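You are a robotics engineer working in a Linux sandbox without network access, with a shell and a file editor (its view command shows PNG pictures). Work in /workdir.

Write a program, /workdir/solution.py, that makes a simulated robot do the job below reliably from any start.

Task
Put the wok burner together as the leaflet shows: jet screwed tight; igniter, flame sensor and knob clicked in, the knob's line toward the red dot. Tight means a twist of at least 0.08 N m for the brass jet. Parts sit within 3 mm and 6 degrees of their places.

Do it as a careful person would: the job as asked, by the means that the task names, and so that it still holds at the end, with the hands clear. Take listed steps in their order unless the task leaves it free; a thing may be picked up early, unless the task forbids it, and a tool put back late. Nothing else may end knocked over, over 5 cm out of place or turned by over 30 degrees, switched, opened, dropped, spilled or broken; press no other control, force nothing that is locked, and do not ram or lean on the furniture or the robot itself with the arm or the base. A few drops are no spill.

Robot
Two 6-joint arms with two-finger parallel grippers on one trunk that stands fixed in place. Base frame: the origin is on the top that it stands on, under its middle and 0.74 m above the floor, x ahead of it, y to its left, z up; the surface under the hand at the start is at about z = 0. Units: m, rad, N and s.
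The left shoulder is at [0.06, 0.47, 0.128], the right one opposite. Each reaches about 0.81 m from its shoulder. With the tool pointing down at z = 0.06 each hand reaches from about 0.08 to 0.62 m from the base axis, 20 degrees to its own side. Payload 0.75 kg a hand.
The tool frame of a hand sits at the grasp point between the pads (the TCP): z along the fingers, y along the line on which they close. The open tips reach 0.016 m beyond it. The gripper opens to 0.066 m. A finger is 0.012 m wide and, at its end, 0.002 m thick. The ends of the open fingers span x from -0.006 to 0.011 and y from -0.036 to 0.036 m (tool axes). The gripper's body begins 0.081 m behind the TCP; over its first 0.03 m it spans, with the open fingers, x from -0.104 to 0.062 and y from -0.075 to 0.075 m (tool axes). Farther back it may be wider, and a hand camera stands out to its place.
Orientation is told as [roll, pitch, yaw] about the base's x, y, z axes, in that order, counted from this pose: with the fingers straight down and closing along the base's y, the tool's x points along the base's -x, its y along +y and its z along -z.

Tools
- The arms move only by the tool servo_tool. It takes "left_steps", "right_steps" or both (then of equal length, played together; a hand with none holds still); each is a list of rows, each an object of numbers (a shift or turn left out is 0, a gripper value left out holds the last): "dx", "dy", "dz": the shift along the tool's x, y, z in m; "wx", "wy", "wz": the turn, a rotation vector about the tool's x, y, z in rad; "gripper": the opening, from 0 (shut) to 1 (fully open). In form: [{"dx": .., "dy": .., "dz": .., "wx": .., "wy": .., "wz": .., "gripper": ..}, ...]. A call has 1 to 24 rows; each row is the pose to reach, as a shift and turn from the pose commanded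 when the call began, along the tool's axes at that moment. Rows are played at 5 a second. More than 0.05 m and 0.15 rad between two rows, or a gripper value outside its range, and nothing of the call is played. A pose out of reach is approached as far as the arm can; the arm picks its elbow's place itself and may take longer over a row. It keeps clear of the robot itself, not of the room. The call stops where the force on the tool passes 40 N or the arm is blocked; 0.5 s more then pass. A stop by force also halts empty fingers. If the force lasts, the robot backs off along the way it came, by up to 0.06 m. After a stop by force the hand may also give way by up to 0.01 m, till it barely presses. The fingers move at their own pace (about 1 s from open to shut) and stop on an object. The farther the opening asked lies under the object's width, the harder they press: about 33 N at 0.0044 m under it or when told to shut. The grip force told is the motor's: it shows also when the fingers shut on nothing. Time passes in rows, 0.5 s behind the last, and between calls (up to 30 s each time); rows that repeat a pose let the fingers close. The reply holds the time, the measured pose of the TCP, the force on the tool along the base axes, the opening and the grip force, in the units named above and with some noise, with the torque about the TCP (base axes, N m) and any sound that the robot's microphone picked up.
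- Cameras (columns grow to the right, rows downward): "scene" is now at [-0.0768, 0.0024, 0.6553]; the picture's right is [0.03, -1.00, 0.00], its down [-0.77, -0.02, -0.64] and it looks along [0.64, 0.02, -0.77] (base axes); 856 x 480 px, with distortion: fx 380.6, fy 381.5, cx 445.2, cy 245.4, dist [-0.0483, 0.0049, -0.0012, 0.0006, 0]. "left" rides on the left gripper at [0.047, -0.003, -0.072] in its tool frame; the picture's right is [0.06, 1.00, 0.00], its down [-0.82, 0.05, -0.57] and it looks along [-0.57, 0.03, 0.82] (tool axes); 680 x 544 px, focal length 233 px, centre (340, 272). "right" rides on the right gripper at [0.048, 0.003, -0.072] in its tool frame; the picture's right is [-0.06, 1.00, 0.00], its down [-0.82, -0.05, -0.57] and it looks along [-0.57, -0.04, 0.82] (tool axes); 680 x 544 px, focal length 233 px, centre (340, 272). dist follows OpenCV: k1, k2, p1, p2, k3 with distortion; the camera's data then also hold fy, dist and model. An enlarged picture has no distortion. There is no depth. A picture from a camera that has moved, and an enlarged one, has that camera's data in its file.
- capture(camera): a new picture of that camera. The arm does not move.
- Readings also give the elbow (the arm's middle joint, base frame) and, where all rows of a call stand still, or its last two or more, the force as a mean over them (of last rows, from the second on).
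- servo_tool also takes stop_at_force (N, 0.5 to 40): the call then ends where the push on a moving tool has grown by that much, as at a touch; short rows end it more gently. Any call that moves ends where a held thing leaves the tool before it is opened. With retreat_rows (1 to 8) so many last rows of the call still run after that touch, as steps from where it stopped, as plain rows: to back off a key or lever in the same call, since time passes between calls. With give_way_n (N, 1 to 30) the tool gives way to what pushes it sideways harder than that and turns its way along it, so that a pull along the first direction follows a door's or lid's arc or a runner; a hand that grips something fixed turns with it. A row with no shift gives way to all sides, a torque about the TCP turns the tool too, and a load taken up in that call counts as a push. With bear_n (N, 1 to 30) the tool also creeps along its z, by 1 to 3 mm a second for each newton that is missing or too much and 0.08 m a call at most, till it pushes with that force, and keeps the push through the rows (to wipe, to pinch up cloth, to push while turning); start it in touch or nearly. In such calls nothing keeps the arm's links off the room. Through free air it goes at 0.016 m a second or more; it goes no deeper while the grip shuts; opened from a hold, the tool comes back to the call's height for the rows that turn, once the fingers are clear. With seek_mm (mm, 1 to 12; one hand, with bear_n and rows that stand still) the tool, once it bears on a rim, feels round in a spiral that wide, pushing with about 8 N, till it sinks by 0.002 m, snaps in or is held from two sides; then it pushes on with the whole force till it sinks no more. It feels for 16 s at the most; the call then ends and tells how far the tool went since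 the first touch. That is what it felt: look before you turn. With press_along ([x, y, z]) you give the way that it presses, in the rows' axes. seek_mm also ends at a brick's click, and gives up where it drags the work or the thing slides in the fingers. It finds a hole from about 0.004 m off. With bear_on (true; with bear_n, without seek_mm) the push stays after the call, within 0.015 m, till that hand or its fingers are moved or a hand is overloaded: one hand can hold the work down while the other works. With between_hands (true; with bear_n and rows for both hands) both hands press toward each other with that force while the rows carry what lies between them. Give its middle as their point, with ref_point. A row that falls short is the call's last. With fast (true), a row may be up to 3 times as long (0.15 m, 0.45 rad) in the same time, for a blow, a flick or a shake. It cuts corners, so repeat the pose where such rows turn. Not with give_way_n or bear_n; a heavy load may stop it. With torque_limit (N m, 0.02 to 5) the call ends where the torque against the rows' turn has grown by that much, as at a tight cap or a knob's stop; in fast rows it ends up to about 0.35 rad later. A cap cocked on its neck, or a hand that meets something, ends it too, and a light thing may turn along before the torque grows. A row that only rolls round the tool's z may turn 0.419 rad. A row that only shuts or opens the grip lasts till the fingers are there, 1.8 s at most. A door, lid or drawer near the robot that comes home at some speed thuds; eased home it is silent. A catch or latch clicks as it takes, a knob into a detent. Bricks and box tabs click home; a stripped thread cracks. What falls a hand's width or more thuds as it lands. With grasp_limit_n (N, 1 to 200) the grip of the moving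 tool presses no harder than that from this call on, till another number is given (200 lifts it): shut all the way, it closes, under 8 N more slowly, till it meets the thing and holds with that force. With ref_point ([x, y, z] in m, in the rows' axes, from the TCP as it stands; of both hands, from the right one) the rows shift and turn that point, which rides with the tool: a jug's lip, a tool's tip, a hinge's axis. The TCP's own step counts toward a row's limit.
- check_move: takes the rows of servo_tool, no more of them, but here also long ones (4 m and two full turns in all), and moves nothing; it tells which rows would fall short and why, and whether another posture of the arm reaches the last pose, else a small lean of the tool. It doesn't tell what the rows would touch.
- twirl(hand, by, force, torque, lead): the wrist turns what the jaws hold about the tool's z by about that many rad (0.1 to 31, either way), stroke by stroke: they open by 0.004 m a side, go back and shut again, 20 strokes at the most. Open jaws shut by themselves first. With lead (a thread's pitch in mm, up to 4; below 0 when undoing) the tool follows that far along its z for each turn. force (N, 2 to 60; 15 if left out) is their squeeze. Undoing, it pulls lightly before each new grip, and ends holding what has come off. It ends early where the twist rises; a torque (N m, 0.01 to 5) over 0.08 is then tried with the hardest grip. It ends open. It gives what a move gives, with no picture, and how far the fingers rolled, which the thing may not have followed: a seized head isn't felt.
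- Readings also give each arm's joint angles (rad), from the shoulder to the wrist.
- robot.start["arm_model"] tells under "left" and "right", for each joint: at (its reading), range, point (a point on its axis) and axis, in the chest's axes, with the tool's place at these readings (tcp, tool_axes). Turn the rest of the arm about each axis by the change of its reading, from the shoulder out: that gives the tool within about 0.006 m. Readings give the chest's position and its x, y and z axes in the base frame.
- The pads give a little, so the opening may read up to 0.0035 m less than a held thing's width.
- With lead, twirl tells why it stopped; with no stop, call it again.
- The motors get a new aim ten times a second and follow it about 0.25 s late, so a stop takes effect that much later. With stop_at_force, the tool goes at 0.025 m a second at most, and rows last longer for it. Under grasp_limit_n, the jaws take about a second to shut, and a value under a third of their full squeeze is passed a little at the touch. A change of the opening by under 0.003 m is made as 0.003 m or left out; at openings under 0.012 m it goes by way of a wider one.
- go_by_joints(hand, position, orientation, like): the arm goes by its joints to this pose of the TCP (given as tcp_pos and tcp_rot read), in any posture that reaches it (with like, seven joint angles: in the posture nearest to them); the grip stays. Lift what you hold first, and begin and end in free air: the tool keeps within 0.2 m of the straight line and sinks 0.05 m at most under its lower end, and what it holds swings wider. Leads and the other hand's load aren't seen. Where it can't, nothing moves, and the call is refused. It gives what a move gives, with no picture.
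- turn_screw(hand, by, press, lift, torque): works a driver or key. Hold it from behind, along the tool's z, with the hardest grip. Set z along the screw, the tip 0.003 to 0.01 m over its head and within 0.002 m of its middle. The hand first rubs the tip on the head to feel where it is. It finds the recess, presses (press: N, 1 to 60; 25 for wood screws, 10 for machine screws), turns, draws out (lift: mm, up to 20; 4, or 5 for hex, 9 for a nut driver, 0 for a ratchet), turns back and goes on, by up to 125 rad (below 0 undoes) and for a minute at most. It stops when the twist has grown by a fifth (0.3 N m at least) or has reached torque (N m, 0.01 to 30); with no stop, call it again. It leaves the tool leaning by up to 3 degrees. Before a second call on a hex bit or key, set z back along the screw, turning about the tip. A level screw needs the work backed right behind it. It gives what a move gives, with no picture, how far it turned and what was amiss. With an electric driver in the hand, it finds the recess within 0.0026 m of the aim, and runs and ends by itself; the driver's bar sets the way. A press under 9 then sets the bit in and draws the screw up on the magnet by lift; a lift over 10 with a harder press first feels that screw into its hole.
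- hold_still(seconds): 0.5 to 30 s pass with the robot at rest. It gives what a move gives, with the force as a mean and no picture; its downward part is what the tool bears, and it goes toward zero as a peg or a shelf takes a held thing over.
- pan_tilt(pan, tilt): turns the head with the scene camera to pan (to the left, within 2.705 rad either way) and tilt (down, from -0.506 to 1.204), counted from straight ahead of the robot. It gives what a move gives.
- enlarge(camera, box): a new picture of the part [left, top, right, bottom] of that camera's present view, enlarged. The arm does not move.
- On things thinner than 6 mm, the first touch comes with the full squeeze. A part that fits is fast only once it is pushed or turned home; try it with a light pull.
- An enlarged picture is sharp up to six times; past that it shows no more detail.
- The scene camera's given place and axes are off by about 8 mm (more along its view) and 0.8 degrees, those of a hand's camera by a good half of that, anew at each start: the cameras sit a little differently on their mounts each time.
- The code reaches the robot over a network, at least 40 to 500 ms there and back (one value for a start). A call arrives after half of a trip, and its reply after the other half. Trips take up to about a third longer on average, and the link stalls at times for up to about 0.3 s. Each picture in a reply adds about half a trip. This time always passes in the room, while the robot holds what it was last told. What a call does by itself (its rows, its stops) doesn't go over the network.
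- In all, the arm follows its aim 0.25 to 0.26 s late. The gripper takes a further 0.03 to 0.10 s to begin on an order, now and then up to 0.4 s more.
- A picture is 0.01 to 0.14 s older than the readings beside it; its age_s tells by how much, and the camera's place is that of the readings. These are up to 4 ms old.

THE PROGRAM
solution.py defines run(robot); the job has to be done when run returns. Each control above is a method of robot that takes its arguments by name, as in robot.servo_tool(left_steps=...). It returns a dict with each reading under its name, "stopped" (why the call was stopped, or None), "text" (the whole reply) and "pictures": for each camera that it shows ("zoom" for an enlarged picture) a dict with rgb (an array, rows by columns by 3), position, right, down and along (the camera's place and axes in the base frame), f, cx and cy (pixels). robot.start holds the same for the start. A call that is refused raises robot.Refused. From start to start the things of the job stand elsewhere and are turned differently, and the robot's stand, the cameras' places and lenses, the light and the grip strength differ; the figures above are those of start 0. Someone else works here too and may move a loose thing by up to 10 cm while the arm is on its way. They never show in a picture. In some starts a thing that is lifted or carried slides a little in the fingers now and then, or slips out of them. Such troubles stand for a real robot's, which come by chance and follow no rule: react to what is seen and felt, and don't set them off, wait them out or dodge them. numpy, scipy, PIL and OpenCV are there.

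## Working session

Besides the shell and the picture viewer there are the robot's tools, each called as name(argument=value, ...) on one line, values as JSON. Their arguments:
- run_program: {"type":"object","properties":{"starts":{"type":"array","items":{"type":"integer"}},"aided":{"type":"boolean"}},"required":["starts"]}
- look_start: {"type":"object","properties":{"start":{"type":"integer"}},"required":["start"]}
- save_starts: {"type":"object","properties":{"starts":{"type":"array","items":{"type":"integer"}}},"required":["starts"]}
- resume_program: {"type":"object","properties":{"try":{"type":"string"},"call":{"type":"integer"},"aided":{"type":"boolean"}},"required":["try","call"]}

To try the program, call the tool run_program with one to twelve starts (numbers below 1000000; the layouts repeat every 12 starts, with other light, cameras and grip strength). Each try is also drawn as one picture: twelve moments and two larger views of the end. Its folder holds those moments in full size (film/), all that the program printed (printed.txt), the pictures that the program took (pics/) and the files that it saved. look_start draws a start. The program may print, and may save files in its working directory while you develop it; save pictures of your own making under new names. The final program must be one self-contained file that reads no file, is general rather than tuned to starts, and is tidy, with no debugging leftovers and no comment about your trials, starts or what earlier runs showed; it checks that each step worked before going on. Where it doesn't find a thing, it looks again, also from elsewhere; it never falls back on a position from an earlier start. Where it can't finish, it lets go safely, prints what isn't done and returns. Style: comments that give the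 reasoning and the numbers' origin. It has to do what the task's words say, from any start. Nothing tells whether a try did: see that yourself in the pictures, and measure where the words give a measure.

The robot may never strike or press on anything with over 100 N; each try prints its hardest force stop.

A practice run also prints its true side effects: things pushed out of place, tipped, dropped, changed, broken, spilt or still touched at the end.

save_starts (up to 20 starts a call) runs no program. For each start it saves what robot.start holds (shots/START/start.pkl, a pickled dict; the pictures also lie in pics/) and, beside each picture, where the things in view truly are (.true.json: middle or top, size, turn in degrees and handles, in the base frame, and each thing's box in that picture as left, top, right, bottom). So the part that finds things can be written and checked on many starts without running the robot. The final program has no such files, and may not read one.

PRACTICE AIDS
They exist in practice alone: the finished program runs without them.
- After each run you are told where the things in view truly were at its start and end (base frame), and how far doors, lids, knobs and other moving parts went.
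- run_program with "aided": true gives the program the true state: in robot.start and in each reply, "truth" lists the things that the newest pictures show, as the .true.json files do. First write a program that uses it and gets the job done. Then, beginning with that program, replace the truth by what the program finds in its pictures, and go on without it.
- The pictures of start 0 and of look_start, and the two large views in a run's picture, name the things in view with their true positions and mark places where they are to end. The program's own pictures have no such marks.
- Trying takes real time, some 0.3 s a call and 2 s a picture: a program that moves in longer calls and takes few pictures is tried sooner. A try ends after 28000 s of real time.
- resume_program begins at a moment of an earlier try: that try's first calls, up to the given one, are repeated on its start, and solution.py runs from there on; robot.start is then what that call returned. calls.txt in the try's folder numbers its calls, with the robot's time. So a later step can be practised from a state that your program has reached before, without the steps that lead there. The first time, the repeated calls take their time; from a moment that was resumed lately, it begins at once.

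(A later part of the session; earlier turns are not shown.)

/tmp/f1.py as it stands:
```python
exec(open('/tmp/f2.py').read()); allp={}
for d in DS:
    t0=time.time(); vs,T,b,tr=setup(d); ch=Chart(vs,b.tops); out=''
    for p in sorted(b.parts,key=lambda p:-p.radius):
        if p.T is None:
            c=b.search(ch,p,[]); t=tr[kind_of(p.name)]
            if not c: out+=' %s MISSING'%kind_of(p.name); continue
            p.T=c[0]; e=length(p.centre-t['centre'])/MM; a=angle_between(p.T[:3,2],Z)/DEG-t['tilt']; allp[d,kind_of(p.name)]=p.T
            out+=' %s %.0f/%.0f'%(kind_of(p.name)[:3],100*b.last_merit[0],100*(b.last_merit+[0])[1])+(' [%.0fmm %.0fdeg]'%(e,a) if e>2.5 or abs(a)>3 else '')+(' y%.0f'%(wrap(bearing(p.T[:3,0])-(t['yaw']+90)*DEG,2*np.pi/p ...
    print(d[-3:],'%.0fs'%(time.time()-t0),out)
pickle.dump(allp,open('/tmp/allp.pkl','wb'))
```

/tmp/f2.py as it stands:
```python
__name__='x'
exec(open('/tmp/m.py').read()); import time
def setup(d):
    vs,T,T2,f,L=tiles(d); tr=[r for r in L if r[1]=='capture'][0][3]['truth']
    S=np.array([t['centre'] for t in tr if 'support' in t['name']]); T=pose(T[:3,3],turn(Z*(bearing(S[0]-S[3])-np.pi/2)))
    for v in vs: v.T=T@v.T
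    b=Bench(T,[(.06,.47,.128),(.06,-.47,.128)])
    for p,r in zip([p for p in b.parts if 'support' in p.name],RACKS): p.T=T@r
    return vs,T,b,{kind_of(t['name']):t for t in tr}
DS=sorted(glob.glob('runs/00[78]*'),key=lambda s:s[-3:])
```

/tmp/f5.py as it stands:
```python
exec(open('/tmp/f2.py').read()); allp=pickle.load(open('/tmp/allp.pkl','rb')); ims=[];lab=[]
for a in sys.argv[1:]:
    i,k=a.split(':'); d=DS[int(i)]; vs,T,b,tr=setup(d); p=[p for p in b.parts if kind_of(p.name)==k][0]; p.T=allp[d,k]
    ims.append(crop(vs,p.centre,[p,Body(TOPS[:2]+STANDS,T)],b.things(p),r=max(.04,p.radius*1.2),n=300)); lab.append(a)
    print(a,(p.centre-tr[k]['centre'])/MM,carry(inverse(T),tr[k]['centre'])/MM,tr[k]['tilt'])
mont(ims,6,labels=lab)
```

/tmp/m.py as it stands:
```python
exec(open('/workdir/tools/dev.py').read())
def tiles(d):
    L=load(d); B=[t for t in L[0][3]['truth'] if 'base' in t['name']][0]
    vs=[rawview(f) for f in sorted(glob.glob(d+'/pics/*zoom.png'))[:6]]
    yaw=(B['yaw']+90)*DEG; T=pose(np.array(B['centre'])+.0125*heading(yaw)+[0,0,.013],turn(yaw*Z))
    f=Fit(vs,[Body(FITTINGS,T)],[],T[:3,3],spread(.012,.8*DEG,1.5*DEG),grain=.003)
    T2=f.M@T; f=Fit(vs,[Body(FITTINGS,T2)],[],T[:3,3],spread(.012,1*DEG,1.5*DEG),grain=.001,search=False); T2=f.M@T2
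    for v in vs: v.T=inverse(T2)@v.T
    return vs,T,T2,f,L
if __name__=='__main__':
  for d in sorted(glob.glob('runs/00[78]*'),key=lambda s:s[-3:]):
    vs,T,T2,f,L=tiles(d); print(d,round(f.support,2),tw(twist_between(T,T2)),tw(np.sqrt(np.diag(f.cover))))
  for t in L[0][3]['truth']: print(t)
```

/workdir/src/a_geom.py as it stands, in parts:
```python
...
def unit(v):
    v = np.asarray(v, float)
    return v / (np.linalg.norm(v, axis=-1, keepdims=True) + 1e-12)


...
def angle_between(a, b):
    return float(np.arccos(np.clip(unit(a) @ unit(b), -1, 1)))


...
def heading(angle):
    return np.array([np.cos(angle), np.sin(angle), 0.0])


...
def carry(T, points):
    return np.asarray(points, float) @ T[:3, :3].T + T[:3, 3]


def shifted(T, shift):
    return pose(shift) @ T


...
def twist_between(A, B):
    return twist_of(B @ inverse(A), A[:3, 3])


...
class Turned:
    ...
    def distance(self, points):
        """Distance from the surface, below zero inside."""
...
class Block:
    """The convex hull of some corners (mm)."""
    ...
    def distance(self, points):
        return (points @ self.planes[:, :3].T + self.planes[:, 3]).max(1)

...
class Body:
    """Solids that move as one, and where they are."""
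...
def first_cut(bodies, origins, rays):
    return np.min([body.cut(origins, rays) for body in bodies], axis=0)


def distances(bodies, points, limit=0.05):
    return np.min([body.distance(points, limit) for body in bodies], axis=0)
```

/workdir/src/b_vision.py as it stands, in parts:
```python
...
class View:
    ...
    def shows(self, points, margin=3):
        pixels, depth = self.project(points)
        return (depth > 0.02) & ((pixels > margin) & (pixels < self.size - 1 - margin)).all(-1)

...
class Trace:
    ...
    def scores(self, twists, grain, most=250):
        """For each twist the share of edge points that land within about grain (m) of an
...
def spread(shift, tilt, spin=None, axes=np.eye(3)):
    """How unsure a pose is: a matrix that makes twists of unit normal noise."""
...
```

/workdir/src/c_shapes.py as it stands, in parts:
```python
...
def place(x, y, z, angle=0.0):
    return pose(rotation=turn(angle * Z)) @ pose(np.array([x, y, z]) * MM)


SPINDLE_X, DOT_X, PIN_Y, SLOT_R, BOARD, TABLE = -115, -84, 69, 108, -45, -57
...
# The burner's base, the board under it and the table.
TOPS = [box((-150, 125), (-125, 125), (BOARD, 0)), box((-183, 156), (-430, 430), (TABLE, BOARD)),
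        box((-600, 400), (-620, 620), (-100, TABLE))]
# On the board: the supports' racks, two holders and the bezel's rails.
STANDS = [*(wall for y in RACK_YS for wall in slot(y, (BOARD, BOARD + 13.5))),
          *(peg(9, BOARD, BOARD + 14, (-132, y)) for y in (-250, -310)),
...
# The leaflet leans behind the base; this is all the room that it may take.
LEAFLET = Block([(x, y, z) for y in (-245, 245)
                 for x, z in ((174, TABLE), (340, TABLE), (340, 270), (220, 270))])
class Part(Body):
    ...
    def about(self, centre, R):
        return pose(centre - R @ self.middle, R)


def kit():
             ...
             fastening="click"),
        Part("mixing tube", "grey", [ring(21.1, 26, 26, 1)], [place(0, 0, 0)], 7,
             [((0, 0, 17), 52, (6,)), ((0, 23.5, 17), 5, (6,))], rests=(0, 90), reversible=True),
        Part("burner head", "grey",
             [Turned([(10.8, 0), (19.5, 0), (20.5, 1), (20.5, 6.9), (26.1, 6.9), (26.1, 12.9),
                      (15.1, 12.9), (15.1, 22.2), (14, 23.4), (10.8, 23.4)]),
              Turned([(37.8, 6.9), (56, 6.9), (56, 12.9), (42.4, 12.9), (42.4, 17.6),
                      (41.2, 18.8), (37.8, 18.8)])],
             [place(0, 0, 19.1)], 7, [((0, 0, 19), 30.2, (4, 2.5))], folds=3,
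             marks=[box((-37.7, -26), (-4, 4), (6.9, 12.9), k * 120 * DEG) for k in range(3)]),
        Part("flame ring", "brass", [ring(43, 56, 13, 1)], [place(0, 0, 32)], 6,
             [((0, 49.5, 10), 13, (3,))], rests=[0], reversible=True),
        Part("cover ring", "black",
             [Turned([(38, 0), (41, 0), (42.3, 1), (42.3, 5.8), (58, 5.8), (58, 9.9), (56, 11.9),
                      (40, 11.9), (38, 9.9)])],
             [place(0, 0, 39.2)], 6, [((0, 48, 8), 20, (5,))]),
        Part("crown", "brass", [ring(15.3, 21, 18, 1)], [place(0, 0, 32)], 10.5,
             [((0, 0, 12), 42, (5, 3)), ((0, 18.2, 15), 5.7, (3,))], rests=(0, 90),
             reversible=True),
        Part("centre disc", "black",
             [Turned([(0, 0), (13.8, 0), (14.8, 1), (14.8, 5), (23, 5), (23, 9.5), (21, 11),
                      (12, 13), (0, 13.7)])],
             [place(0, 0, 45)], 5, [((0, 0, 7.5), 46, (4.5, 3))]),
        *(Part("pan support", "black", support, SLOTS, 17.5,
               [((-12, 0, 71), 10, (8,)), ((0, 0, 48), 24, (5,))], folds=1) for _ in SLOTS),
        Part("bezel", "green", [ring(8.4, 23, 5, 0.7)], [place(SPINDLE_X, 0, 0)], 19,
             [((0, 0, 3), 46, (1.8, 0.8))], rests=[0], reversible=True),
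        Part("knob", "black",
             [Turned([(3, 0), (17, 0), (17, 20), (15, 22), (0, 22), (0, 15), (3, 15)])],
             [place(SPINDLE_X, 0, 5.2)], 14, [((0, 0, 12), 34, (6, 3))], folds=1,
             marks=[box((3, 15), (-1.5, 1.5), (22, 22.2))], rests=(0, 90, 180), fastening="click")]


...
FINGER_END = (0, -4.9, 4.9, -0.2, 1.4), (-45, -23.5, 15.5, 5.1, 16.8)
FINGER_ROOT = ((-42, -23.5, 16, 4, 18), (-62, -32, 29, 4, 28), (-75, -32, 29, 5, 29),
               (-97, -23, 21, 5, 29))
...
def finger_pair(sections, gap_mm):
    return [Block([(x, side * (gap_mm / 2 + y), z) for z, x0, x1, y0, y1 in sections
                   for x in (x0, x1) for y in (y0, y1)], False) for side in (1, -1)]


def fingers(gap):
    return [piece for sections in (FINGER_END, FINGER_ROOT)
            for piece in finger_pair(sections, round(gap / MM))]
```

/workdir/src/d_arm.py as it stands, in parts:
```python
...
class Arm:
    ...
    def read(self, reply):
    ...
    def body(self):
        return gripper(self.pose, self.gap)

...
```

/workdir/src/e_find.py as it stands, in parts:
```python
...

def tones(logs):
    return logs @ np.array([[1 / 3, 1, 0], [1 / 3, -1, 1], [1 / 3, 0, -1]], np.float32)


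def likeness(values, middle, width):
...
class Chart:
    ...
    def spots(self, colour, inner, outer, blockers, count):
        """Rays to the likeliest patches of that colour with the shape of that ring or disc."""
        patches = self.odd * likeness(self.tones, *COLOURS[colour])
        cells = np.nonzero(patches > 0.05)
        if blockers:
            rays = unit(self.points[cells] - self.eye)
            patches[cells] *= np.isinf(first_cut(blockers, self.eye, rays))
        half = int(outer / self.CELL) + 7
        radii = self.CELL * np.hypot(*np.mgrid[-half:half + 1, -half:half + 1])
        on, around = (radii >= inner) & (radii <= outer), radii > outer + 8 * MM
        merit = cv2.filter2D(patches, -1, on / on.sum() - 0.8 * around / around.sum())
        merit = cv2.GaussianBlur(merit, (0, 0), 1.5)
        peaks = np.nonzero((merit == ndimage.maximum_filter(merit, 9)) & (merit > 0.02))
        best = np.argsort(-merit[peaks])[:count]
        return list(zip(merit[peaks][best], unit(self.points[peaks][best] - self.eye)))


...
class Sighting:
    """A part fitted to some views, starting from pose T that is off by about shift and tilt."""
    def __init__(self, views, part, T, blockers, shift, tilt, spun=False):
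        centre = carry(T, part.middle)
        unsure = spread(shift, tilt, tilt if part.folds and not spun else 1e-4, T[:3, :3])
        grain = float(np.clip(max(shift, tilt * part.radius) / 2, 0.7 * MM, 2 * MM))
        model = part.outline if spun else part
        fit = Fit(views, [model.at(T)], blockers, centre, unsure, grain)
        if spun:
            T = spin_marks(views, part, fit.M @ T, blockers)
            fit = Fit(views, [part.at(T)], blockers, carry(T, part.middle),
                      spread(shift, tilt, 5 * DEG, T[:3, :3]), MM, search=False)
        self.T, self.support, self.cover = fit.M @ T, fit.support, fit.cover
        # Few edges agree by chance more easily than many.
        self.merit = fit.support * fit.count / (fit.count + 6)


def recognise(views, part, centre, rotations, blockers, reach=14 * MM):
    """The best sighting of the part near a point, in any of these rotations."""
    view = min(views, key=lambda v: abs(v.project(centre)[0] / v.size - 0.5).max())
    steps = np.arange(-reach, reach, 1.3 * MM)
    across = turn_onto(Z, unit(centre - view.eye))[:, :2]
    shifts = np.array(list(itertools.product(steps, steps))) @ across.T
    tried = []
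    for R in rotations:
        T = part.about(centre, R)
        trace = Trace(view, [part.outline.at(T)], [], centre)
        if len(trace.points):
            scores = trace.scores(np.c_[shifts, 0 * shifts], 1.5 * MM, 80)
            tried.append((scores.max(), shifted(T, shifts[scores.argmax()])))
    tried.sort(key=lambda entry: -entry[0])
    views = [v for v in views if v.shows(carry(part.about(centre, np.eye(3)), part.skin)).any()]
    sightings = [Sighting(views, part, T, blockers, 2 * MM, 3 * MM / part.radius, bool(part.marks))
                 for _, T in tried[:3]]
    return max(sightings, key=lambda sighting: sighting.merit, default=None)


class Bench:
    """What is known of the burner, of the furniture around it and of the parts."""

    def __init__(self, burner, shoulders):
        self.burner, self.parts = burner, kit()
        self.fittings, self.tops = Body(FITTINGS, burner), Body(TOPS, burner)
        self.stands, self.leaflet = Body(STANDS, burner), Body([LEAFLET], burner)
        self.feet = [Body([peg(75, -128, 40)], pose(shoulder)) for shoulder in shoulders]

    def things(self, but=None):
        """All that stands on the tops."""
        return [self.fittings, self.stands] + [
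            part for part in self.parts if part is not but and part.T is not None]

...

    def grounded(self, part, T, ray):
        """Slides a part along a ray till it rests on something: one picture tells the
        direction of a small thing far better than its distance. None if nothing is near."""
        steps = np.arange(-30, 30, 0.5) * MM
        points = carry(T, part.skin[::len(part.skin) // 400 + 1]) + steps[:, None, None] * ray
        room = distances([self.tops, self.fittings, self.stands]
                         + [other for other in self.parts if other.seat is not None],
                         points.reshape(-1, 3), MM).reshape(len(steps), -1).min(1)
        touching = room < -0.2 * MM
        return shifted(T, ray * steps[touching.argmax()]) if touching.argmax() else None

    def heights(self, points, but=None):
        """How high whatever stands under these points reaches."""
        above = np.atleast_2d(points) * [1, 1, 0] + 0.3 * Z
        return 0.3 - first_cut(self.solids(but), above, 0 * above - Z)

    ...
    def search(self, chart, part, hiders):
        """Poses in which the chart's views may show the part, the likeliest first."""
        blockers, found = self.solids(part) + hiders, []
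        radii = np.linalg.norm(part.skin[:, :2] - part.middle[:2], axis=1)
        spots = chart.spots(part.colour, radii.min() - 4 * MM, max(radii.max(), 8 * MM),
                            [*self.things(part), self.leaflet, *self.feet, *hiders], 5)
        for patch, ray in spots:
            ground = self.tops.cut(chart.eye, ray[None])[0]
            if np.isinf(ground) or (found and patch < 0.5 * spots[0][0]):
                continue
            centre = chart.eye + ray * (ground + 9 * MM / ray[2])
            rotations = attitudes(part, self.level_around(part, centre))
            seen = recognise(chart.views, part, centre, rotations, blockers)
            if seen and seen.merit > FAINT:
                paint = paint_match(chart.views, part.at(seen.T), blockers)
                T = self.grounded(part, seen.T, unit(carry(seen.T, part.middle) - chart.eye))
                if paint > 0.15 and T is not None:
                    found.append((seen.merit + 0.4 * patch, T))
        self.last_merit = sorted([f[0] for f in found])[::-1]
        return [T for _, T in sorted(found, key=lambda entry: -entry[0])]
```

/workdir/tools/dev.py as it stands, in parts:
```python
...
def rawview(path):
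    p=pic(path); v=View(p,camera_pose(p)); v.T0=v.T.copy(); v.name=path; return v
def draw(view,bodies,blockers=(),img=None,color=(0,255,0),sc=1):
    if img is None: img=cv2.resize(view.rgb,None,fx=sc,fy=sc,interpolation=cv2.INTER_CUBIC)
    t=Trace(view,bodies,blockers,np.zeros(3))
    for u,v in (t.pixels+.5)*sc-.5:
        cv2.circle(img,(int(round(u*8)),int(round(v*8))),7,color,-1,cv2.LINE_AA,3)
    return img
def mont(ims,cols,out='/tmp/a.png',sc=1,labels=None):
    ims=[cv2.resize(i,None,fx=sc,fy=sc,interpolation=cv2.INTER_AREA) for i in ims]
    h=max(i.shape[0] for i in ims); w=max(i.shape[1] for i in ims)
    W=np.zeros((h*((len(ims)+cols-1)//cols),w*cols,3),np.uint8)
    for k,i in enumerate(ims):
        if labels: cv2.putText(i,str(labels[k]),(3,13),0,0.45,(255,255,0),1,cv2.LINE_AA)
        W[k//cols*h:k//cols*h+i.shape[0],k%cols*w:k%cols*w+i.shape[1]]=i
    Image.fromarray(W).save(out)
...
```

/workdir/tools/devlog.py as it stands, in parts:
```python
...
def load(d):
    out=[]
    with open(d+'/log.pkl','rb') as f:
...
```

```bash
cd /workdir && python - <<'E'
s=open('src/c_shapes.py').read()
s=s.replace("box((-37.7, -26), (-4, 4), (6.9, 12.9), k","box((-37.7, -25.8), (-4.9, 4.9), (7.5, 12.2), k").replace("6.9)","7)").replace("12.9)","13)").replace("place(0, 0, 19.1)","place(0, 0, 19)")
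s=s.replace("(23, 9.5), (21, 11),\n                      (12, 13), (0, 13.7)","(23, 10.2), (20.8, 12.4),\n                      (0, 13.7)").replace("box((3, 15), (-1.5","box((1.5, 15), (-1.5")
s=s.replace('''TOPS = [box((-150, 125), (-125, 125), (BOARD, 0)), box((-183, 156), (-430, 430), (TABLE, BOARD)),
''','''TOPS = [box((-150, 125), (-125, 125), (BOARD, 0)),
        Block([(x, side * y, z) for x, y in ((-183, 426), (-179, 430), (152, 430), (156, 426))
               for side in (1, -1) for z in (TABLE, BOARD)]),
''')
open('src/c_shapes.py','w').write(s)
s=open('src/e_find.py').read()
s=s.replace("def recognise(views, part, centre, rotations, blockers, reach=14 * MM):","def recognise(views, part, centre, rotations, blockers, possible, reach=14 * MM):")
a=s.index("    tried.sort(key"); b=s.index("class Bench")
s=s[:a]+'''    views = [v for v in views if v.shows(carry(part.about(centre, np.eye(3)), part.skin)).any()]
    sightings = []
    for _, T in sorted(tried, key=lambda entry: -entry[0])[:40]:
        if len(sightings) < 4 and possible(T) and all(
                angle_between(T[:3, 2], other.T[:3, 2]) > 2 * MM / part.radius
                for other in sightings):
            sightings.append(Sighting(views, part, T, blockers, 2 * MM, 3 * MM / part.radius,
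                                      bool(part.marks)))
    return max(sightings, key=lambda sighting: sighting.merit, default=None)


'''+s[b:]
s=s.replace("tried.append((scores.max(), shifted","tried.append((scores.max() + UPRIGHT * R[2, 2], shifted").replace("(fit.count + 6)","(fit.count + 6) + UPRIGHT * self.T[2, 2]").replace("\n\n\ndef tones","\nUPRIGHT = 0.03              # decides between upright and upside down where both fit alike\n\n\ndef tones")
s=s.replace("[part.outline.at(T)], [], centre)","[part.outline.at(T)], hiding, centre)").replace("    tried = []\n",'''    near = centre + (part.skin - part.middle) * 1.2
    hiding = [body for body in blockers if isinstance(body, Part)
              and np.isfinite(body.cut(near, unit(view.eye - near))).any()]
    tried = []
''')
a=s.index("    def grounded("); b=s.index("    def heights(")
s=s[:a]+'''    def grounded(self, part, T, eye):
        """Slides a part along the line of sight till it rests on something, as one picture
        tells its direction far better than its distance. None if it could not lie so."""
        bearers = [self.tops, self.fittings, self.stands] + [
            other for other in self.parts if other.seat is not None]
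        skin = carry(T, part.skin[::len(part.skin) // 300 + 1])
        shifts = np.arange(-24, 24, 0.8)[:, None] * MM * unit(carry(T, part.middle) - eye)
        room = distances(bearers, (skin + shifts[:, None]).reshape(-1, 3), 4 * MM)
        room = room.reshape(len(shifts), -1)
        # Of two touches the farther one counts: a part may lie tucked behind an edge.
        best = (abs(room.min(1)) - 0.08 * MM * np.arange(len(shifts))).argmin()
        feet = skin[room[best] < 3 * MM] - carry(T, part.middle)
        ways = np.array([heading(k * 30 * DEG) for k in range(12)])
        if abs(room[best].min()) < 1.5 * MM and (feet @ ways.T).max(0).min() > -4 * MM:
            return shifted(T, shifts[best])
        return None

'''+s[b:]
s=s.replace('''centre, rotations, blockers)
            if seen''','''centre, rotations, blockers,
                             lambda T: self.grounded(part, T, chart.eye) is not None)
            if seen''').replace("seen.T, unit(carry(seen.T, part.middle) - chart.eye))","seen.T, chart.eye)").replace("seen.merit + 0.4 * patch","seen.merit + 0.4 * patch + 0.2 * paint")
open('src/e_find.py','w').write(s)
E
python /tmp/f1.py
```

```text
120 9s  cov 109/0 rin 127/0 hea 121/0 y0 tub 114/0 dis 98/63 bez 107/0 cro 100/0 ign 88/86 [511mm -8deg] sen 66/51 [2mm -52deg] kno 115/0 y1 jet 108/0
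121 11s  cov 101/0 rin 119/0 hea 123/0 y0 tub 108/0 dis 95/0 bez 115/0 cro 102/0 ign 79/0 sen 65/54 [1mm -7deg] kno 104/0 y1 jet 93/71
122 10s  cov 108/0 rin 117/0 hea 118/0 y0 tub 112/0 dis 98/0 bez 109/0 cro 104/0 ign 75/0 [1mm -8deg] sen 69/50 kno 92/0 y1 jet 107/0 [2mm 6deg]
123 13s  cov 94/71 rin 113/0 hea 116/0 y-1 tub 107/0 dis 87/0 bez 101/0 cro 84/0 ign 67/0 sen 64/0 [2mm 4deg] kno 92/67 y-0 jet 99/0 [3mm 2deg]
124 14s  cov 103/0 rin 111/0 hea 117/0 y0 tub 113/0 dis 99/0 bez 109/0 cro 111/0 ign 97/73 sen 65/0 [284mm -43deg] kno 91/49 y0 jet 102/0
125 11s  cov 109/0 rin 115/0 hea 106/0 y-0 tub 111/0 dis 85/51 bez 93/0 cro 104/0 ign 74/0 [3mm 9deg] sen 74/53 [2mm -3deg] kno 104/0 y-1 jet 112/0
126 16s  cov 83/0 rin 111/0 hea 108/0 y0 tub 103/0 dis 98/53 bez 103/0 cro 100/0 ign 75/0 sen 71/63 [2mm -12deg] kno 109/0 y-1 jet 107/0
127 12s  cov 104/0 rin 118/0 hea 121/0 y0 tub 116/0 dis 103/0 bez 108/0 cro 100/0 ign 76/0 sen 78/0 [1mm -3deg] kno 109/68 y0 jet 112/0
128 7s  cov 108/0 rin 119/0 hea 114/0 y0 tub 112/0 dis 91/56 bez 107/0 cro 106/0 ign 85/0 [2mm 3deg] sen 85/0 [2mm 3deg] kno 103/0 y-2 jet 109/0
129 17s  cov 101/0 rin 103/0 hea 119/0 y0 tub 110/0 dis 98/0 bez 93/0 cro 92/62 ign 81/53 sen 73/0 kno 97/0 y-2 jet 95/45 [0mm 3deg]
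130 10s  cov 115/69 rin 124/0 hea 112/0 y-0 tub 113/75 dis 94/0 bez 106/0 cro 107/0 ign 85/0 sen 80/0 kno 104/0 y1 jet 108/0 [2mm 6deg]
131 9s  cov 119/0 rin 126/0 hea 111/0 y-1 tub 105/67 dis 88/58 bez 109/0 cro 101/70 ign 72/0 sen 63/0 [4mm 0deg] kno 108/0 y-1 jet 107/0 [3mm 4deg]
```

```bash
cd /workdir && python /tmp/f5.py 0:igniter 0:sensor 4:sensor 6:sensor 2:igniter 11:sensor
```

```text
0:igniter [ 493.44 -130.95  -11.06] [-103.57 -203.14  -39.  ] 90
0:sensor [-0.63 -1.07  1.87] [-160.07 -440.89  -47.  ] 114
4:sensor [274.94  69.43  17.29] [-170.86 -289.36  -39.  ] 90
6:sensor [ 0.45 -1.06  1.57] [-196.99 -327.98  -51.  ] 90
2:igniter [ 0.02 -0.37  1.33] [-207.36 -216.66  -51.  ] 90
11:sensor [-2.29  3.76 -0.44] [-226.49 -323.52  -51.  ] 90
```

View /tmp/a.png

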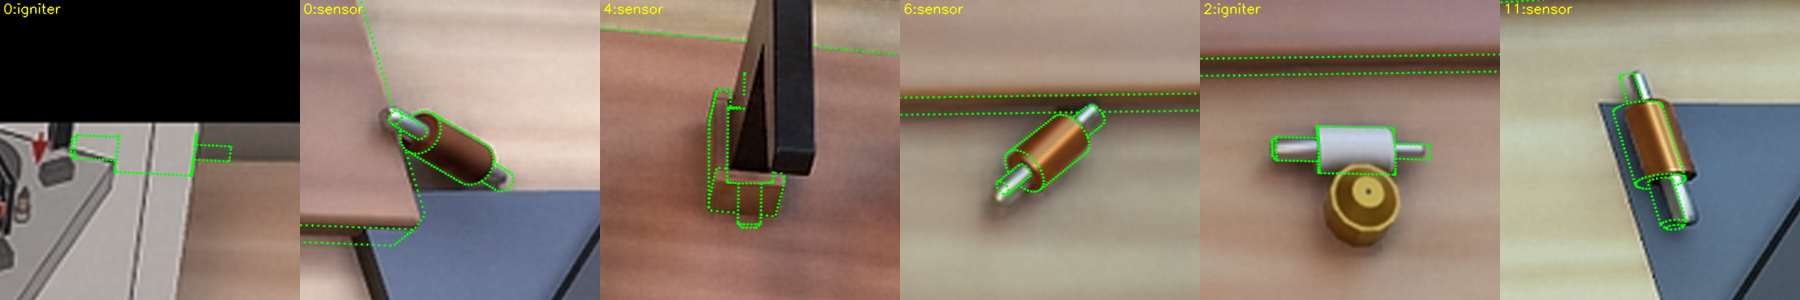

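```bash
cd /workdir && python - <<'E'
s=open('src/c_shapes.py').read().replace("for y in (-245, 245)","for y in (-270, 255)"); open('src/c_shapes.py','w').write(s)
s=open('src/e_find.py').read()
s=s.replace('''        cells = np.nonzero(patches > 0.05)
        if blockers:
            rays = unit(self.points[cells] - self.eye)
            patches[cells] *= np.isinf(first_cut(blockers, self.eye, rays))
''','''        known = patches > 0.05
        known[known] = np.isfinite(first_cut(blockers, self.eye, unit(self.points[known] - self.eye)))
        patches[ndimage.binary_dilation(known)] = 0
''')
s=s.replace("if paint > 0.15 and T is not None:","if paint > 0.15 and T is not None and distances(\n                        self.things(part), carry(T, part.skin), MM).min() > -3 * MM:")
open('src/e_find.py','w').write(s)
E
cat > /tmp/c1.py <<'E'
exec(open('/tmp/f2.py').read())
class R: pass
ims=[]
for d in DS[:6]:
    L=load(d)
    for k,h in enumerate(('left','right')):
        r=R(); r.start=L[0][3]; a=Arm(r,h)
        full=[rawview(f) for f in sorted(glob.glob(d+f'/pics/*{h}.png'))]; z=[rawview(sorted(glob.glob(d+'/pics/*zoom.png'))[6+k])]
        for v in full+z: v.T=a.camera
        out=''
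        for vs in(full,z,full+z):
            T=a.tips
            for it in range(2):
                f=Fit(vs,[Body(finger_pair(FINGER_END,66),T,.001)],[Body(finger_pair(FINGER_ROOT,66),T)],a.camera[:3,3],spread(.004,.5*DEG),.002 if it==0 else .0007,it==0); T=f.M@T
            out+=' %.2f %s'%(f.support,tw(twist_between(a.tips,T)).round(1))
        print(out)
        if len(ims)<4: ims+=[draw(v,[Body(fingers(.066),T)]) for v in(full[2],z[0])]
mont(ims,2)
E
python /tmp/c1.py
```

```text
 0.86 [-1.8 -2.8  3.1  0.3 -0.2 -0.2] 0.88 [-2.  -2.8  3.7  0.4 -0.8 -0.1] 0.86 [-1.8 -2.8  3.3  0.4 -0.2 -0.1]
 0.84 [-5.5  4.4  4.5 -0.3  0.3 -0.4] 0.86 [-5.6  4.4  5.1 -0.4  0.1 -0.5] 0.83 [-5.5  4.4  4.7 -0.4  0.4 -0.4]
 0.85 [ 4.2 -0.5 -0.8  0.3  0.3  0.1] 0.88 [ 3.9 -0.5  0.3  0.3 -0.6  0. ] 0.83 [ 4.2 -0.5 -0.6  0.3  0.3  0.1]
 0.87 [-1.3 -5.8 -3.7 -0.3  0.1 -0.5] 0.92 [-1.5 -5.7 -3.   0.  -0.5 -0.1] 0.87 [-1.3 -5.8 -3.6 -0.2  0.1 -0.4]
 0.85 [ 0.3 -0.7  8.5  0.5  0.2  0.3] 0.87 [ 0.1 -0.7  9.   0.5 -0.4  0.3] 0.84 [ 0.3 -0.7  8.6  0.5  0.2  0.4]
 0.82 [ 0.3 -0.9 -5.5 -0.3  0.6 -0.2] 0.91 [-0.  -0.8 -4.6 -0.3 -0.3 -0.1] 0.82 [ 0.2 -0.9 -5.3 -0.4  0.6 -0.2]
 0.91 [-11.5  -4.2   3.   -0.   -0.6   0.6] 0.91 [-11.6  -4.2   3.2  -0.   -0.6   0.6] 0.90 [-11.5  -4.2   3.1  -0.   -0.6   0.6]
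 0.86 [-0.5  1.7 -2.8 -0.2  0.2 -0. ] 0.91 [-0.8  1.7 -2.1 -0.3 -0.5 -0.2] 0.85 [-0.6  1.7 -2.7 -0.3  0.2 -0.1]
 0.84 [ 3.8 -3.5 -1.  -0.   0.   0.2] 0.84 [ 3.5 -3.4  0.1  0.3 -0.6  0.4] 0.82 [ 3.7 -3.4 -0.8  0.1  0.1  0.3]
 0.87 [-9.7  1.9 11.9  0.1 -0.2 -0.4] 0.89 [-9.9  1.9 12.5 -0.  -0.5 -0.5] 0.86 [-9.8  1.9 12.1  0.  -0.2 -0.5]
 0.86 [ 0.3 -1.7  4.4  0.3 -0.1  0.4] 0.80 [ 0.  -1.7  5.1  0.2 -0.9  0.3] 0.84 [ 0.3 -1.7  4.5  0.3 -0.2  0.4]
 0.80 [0.4 2.2 3.5 0.2 0.2 0. ] 0.87 [ 0.1  2.2  4.3  0.1 -0.6 -0.1] 0.79 [0.3 2.2 3.6 0.1 0.2 0. ]
```

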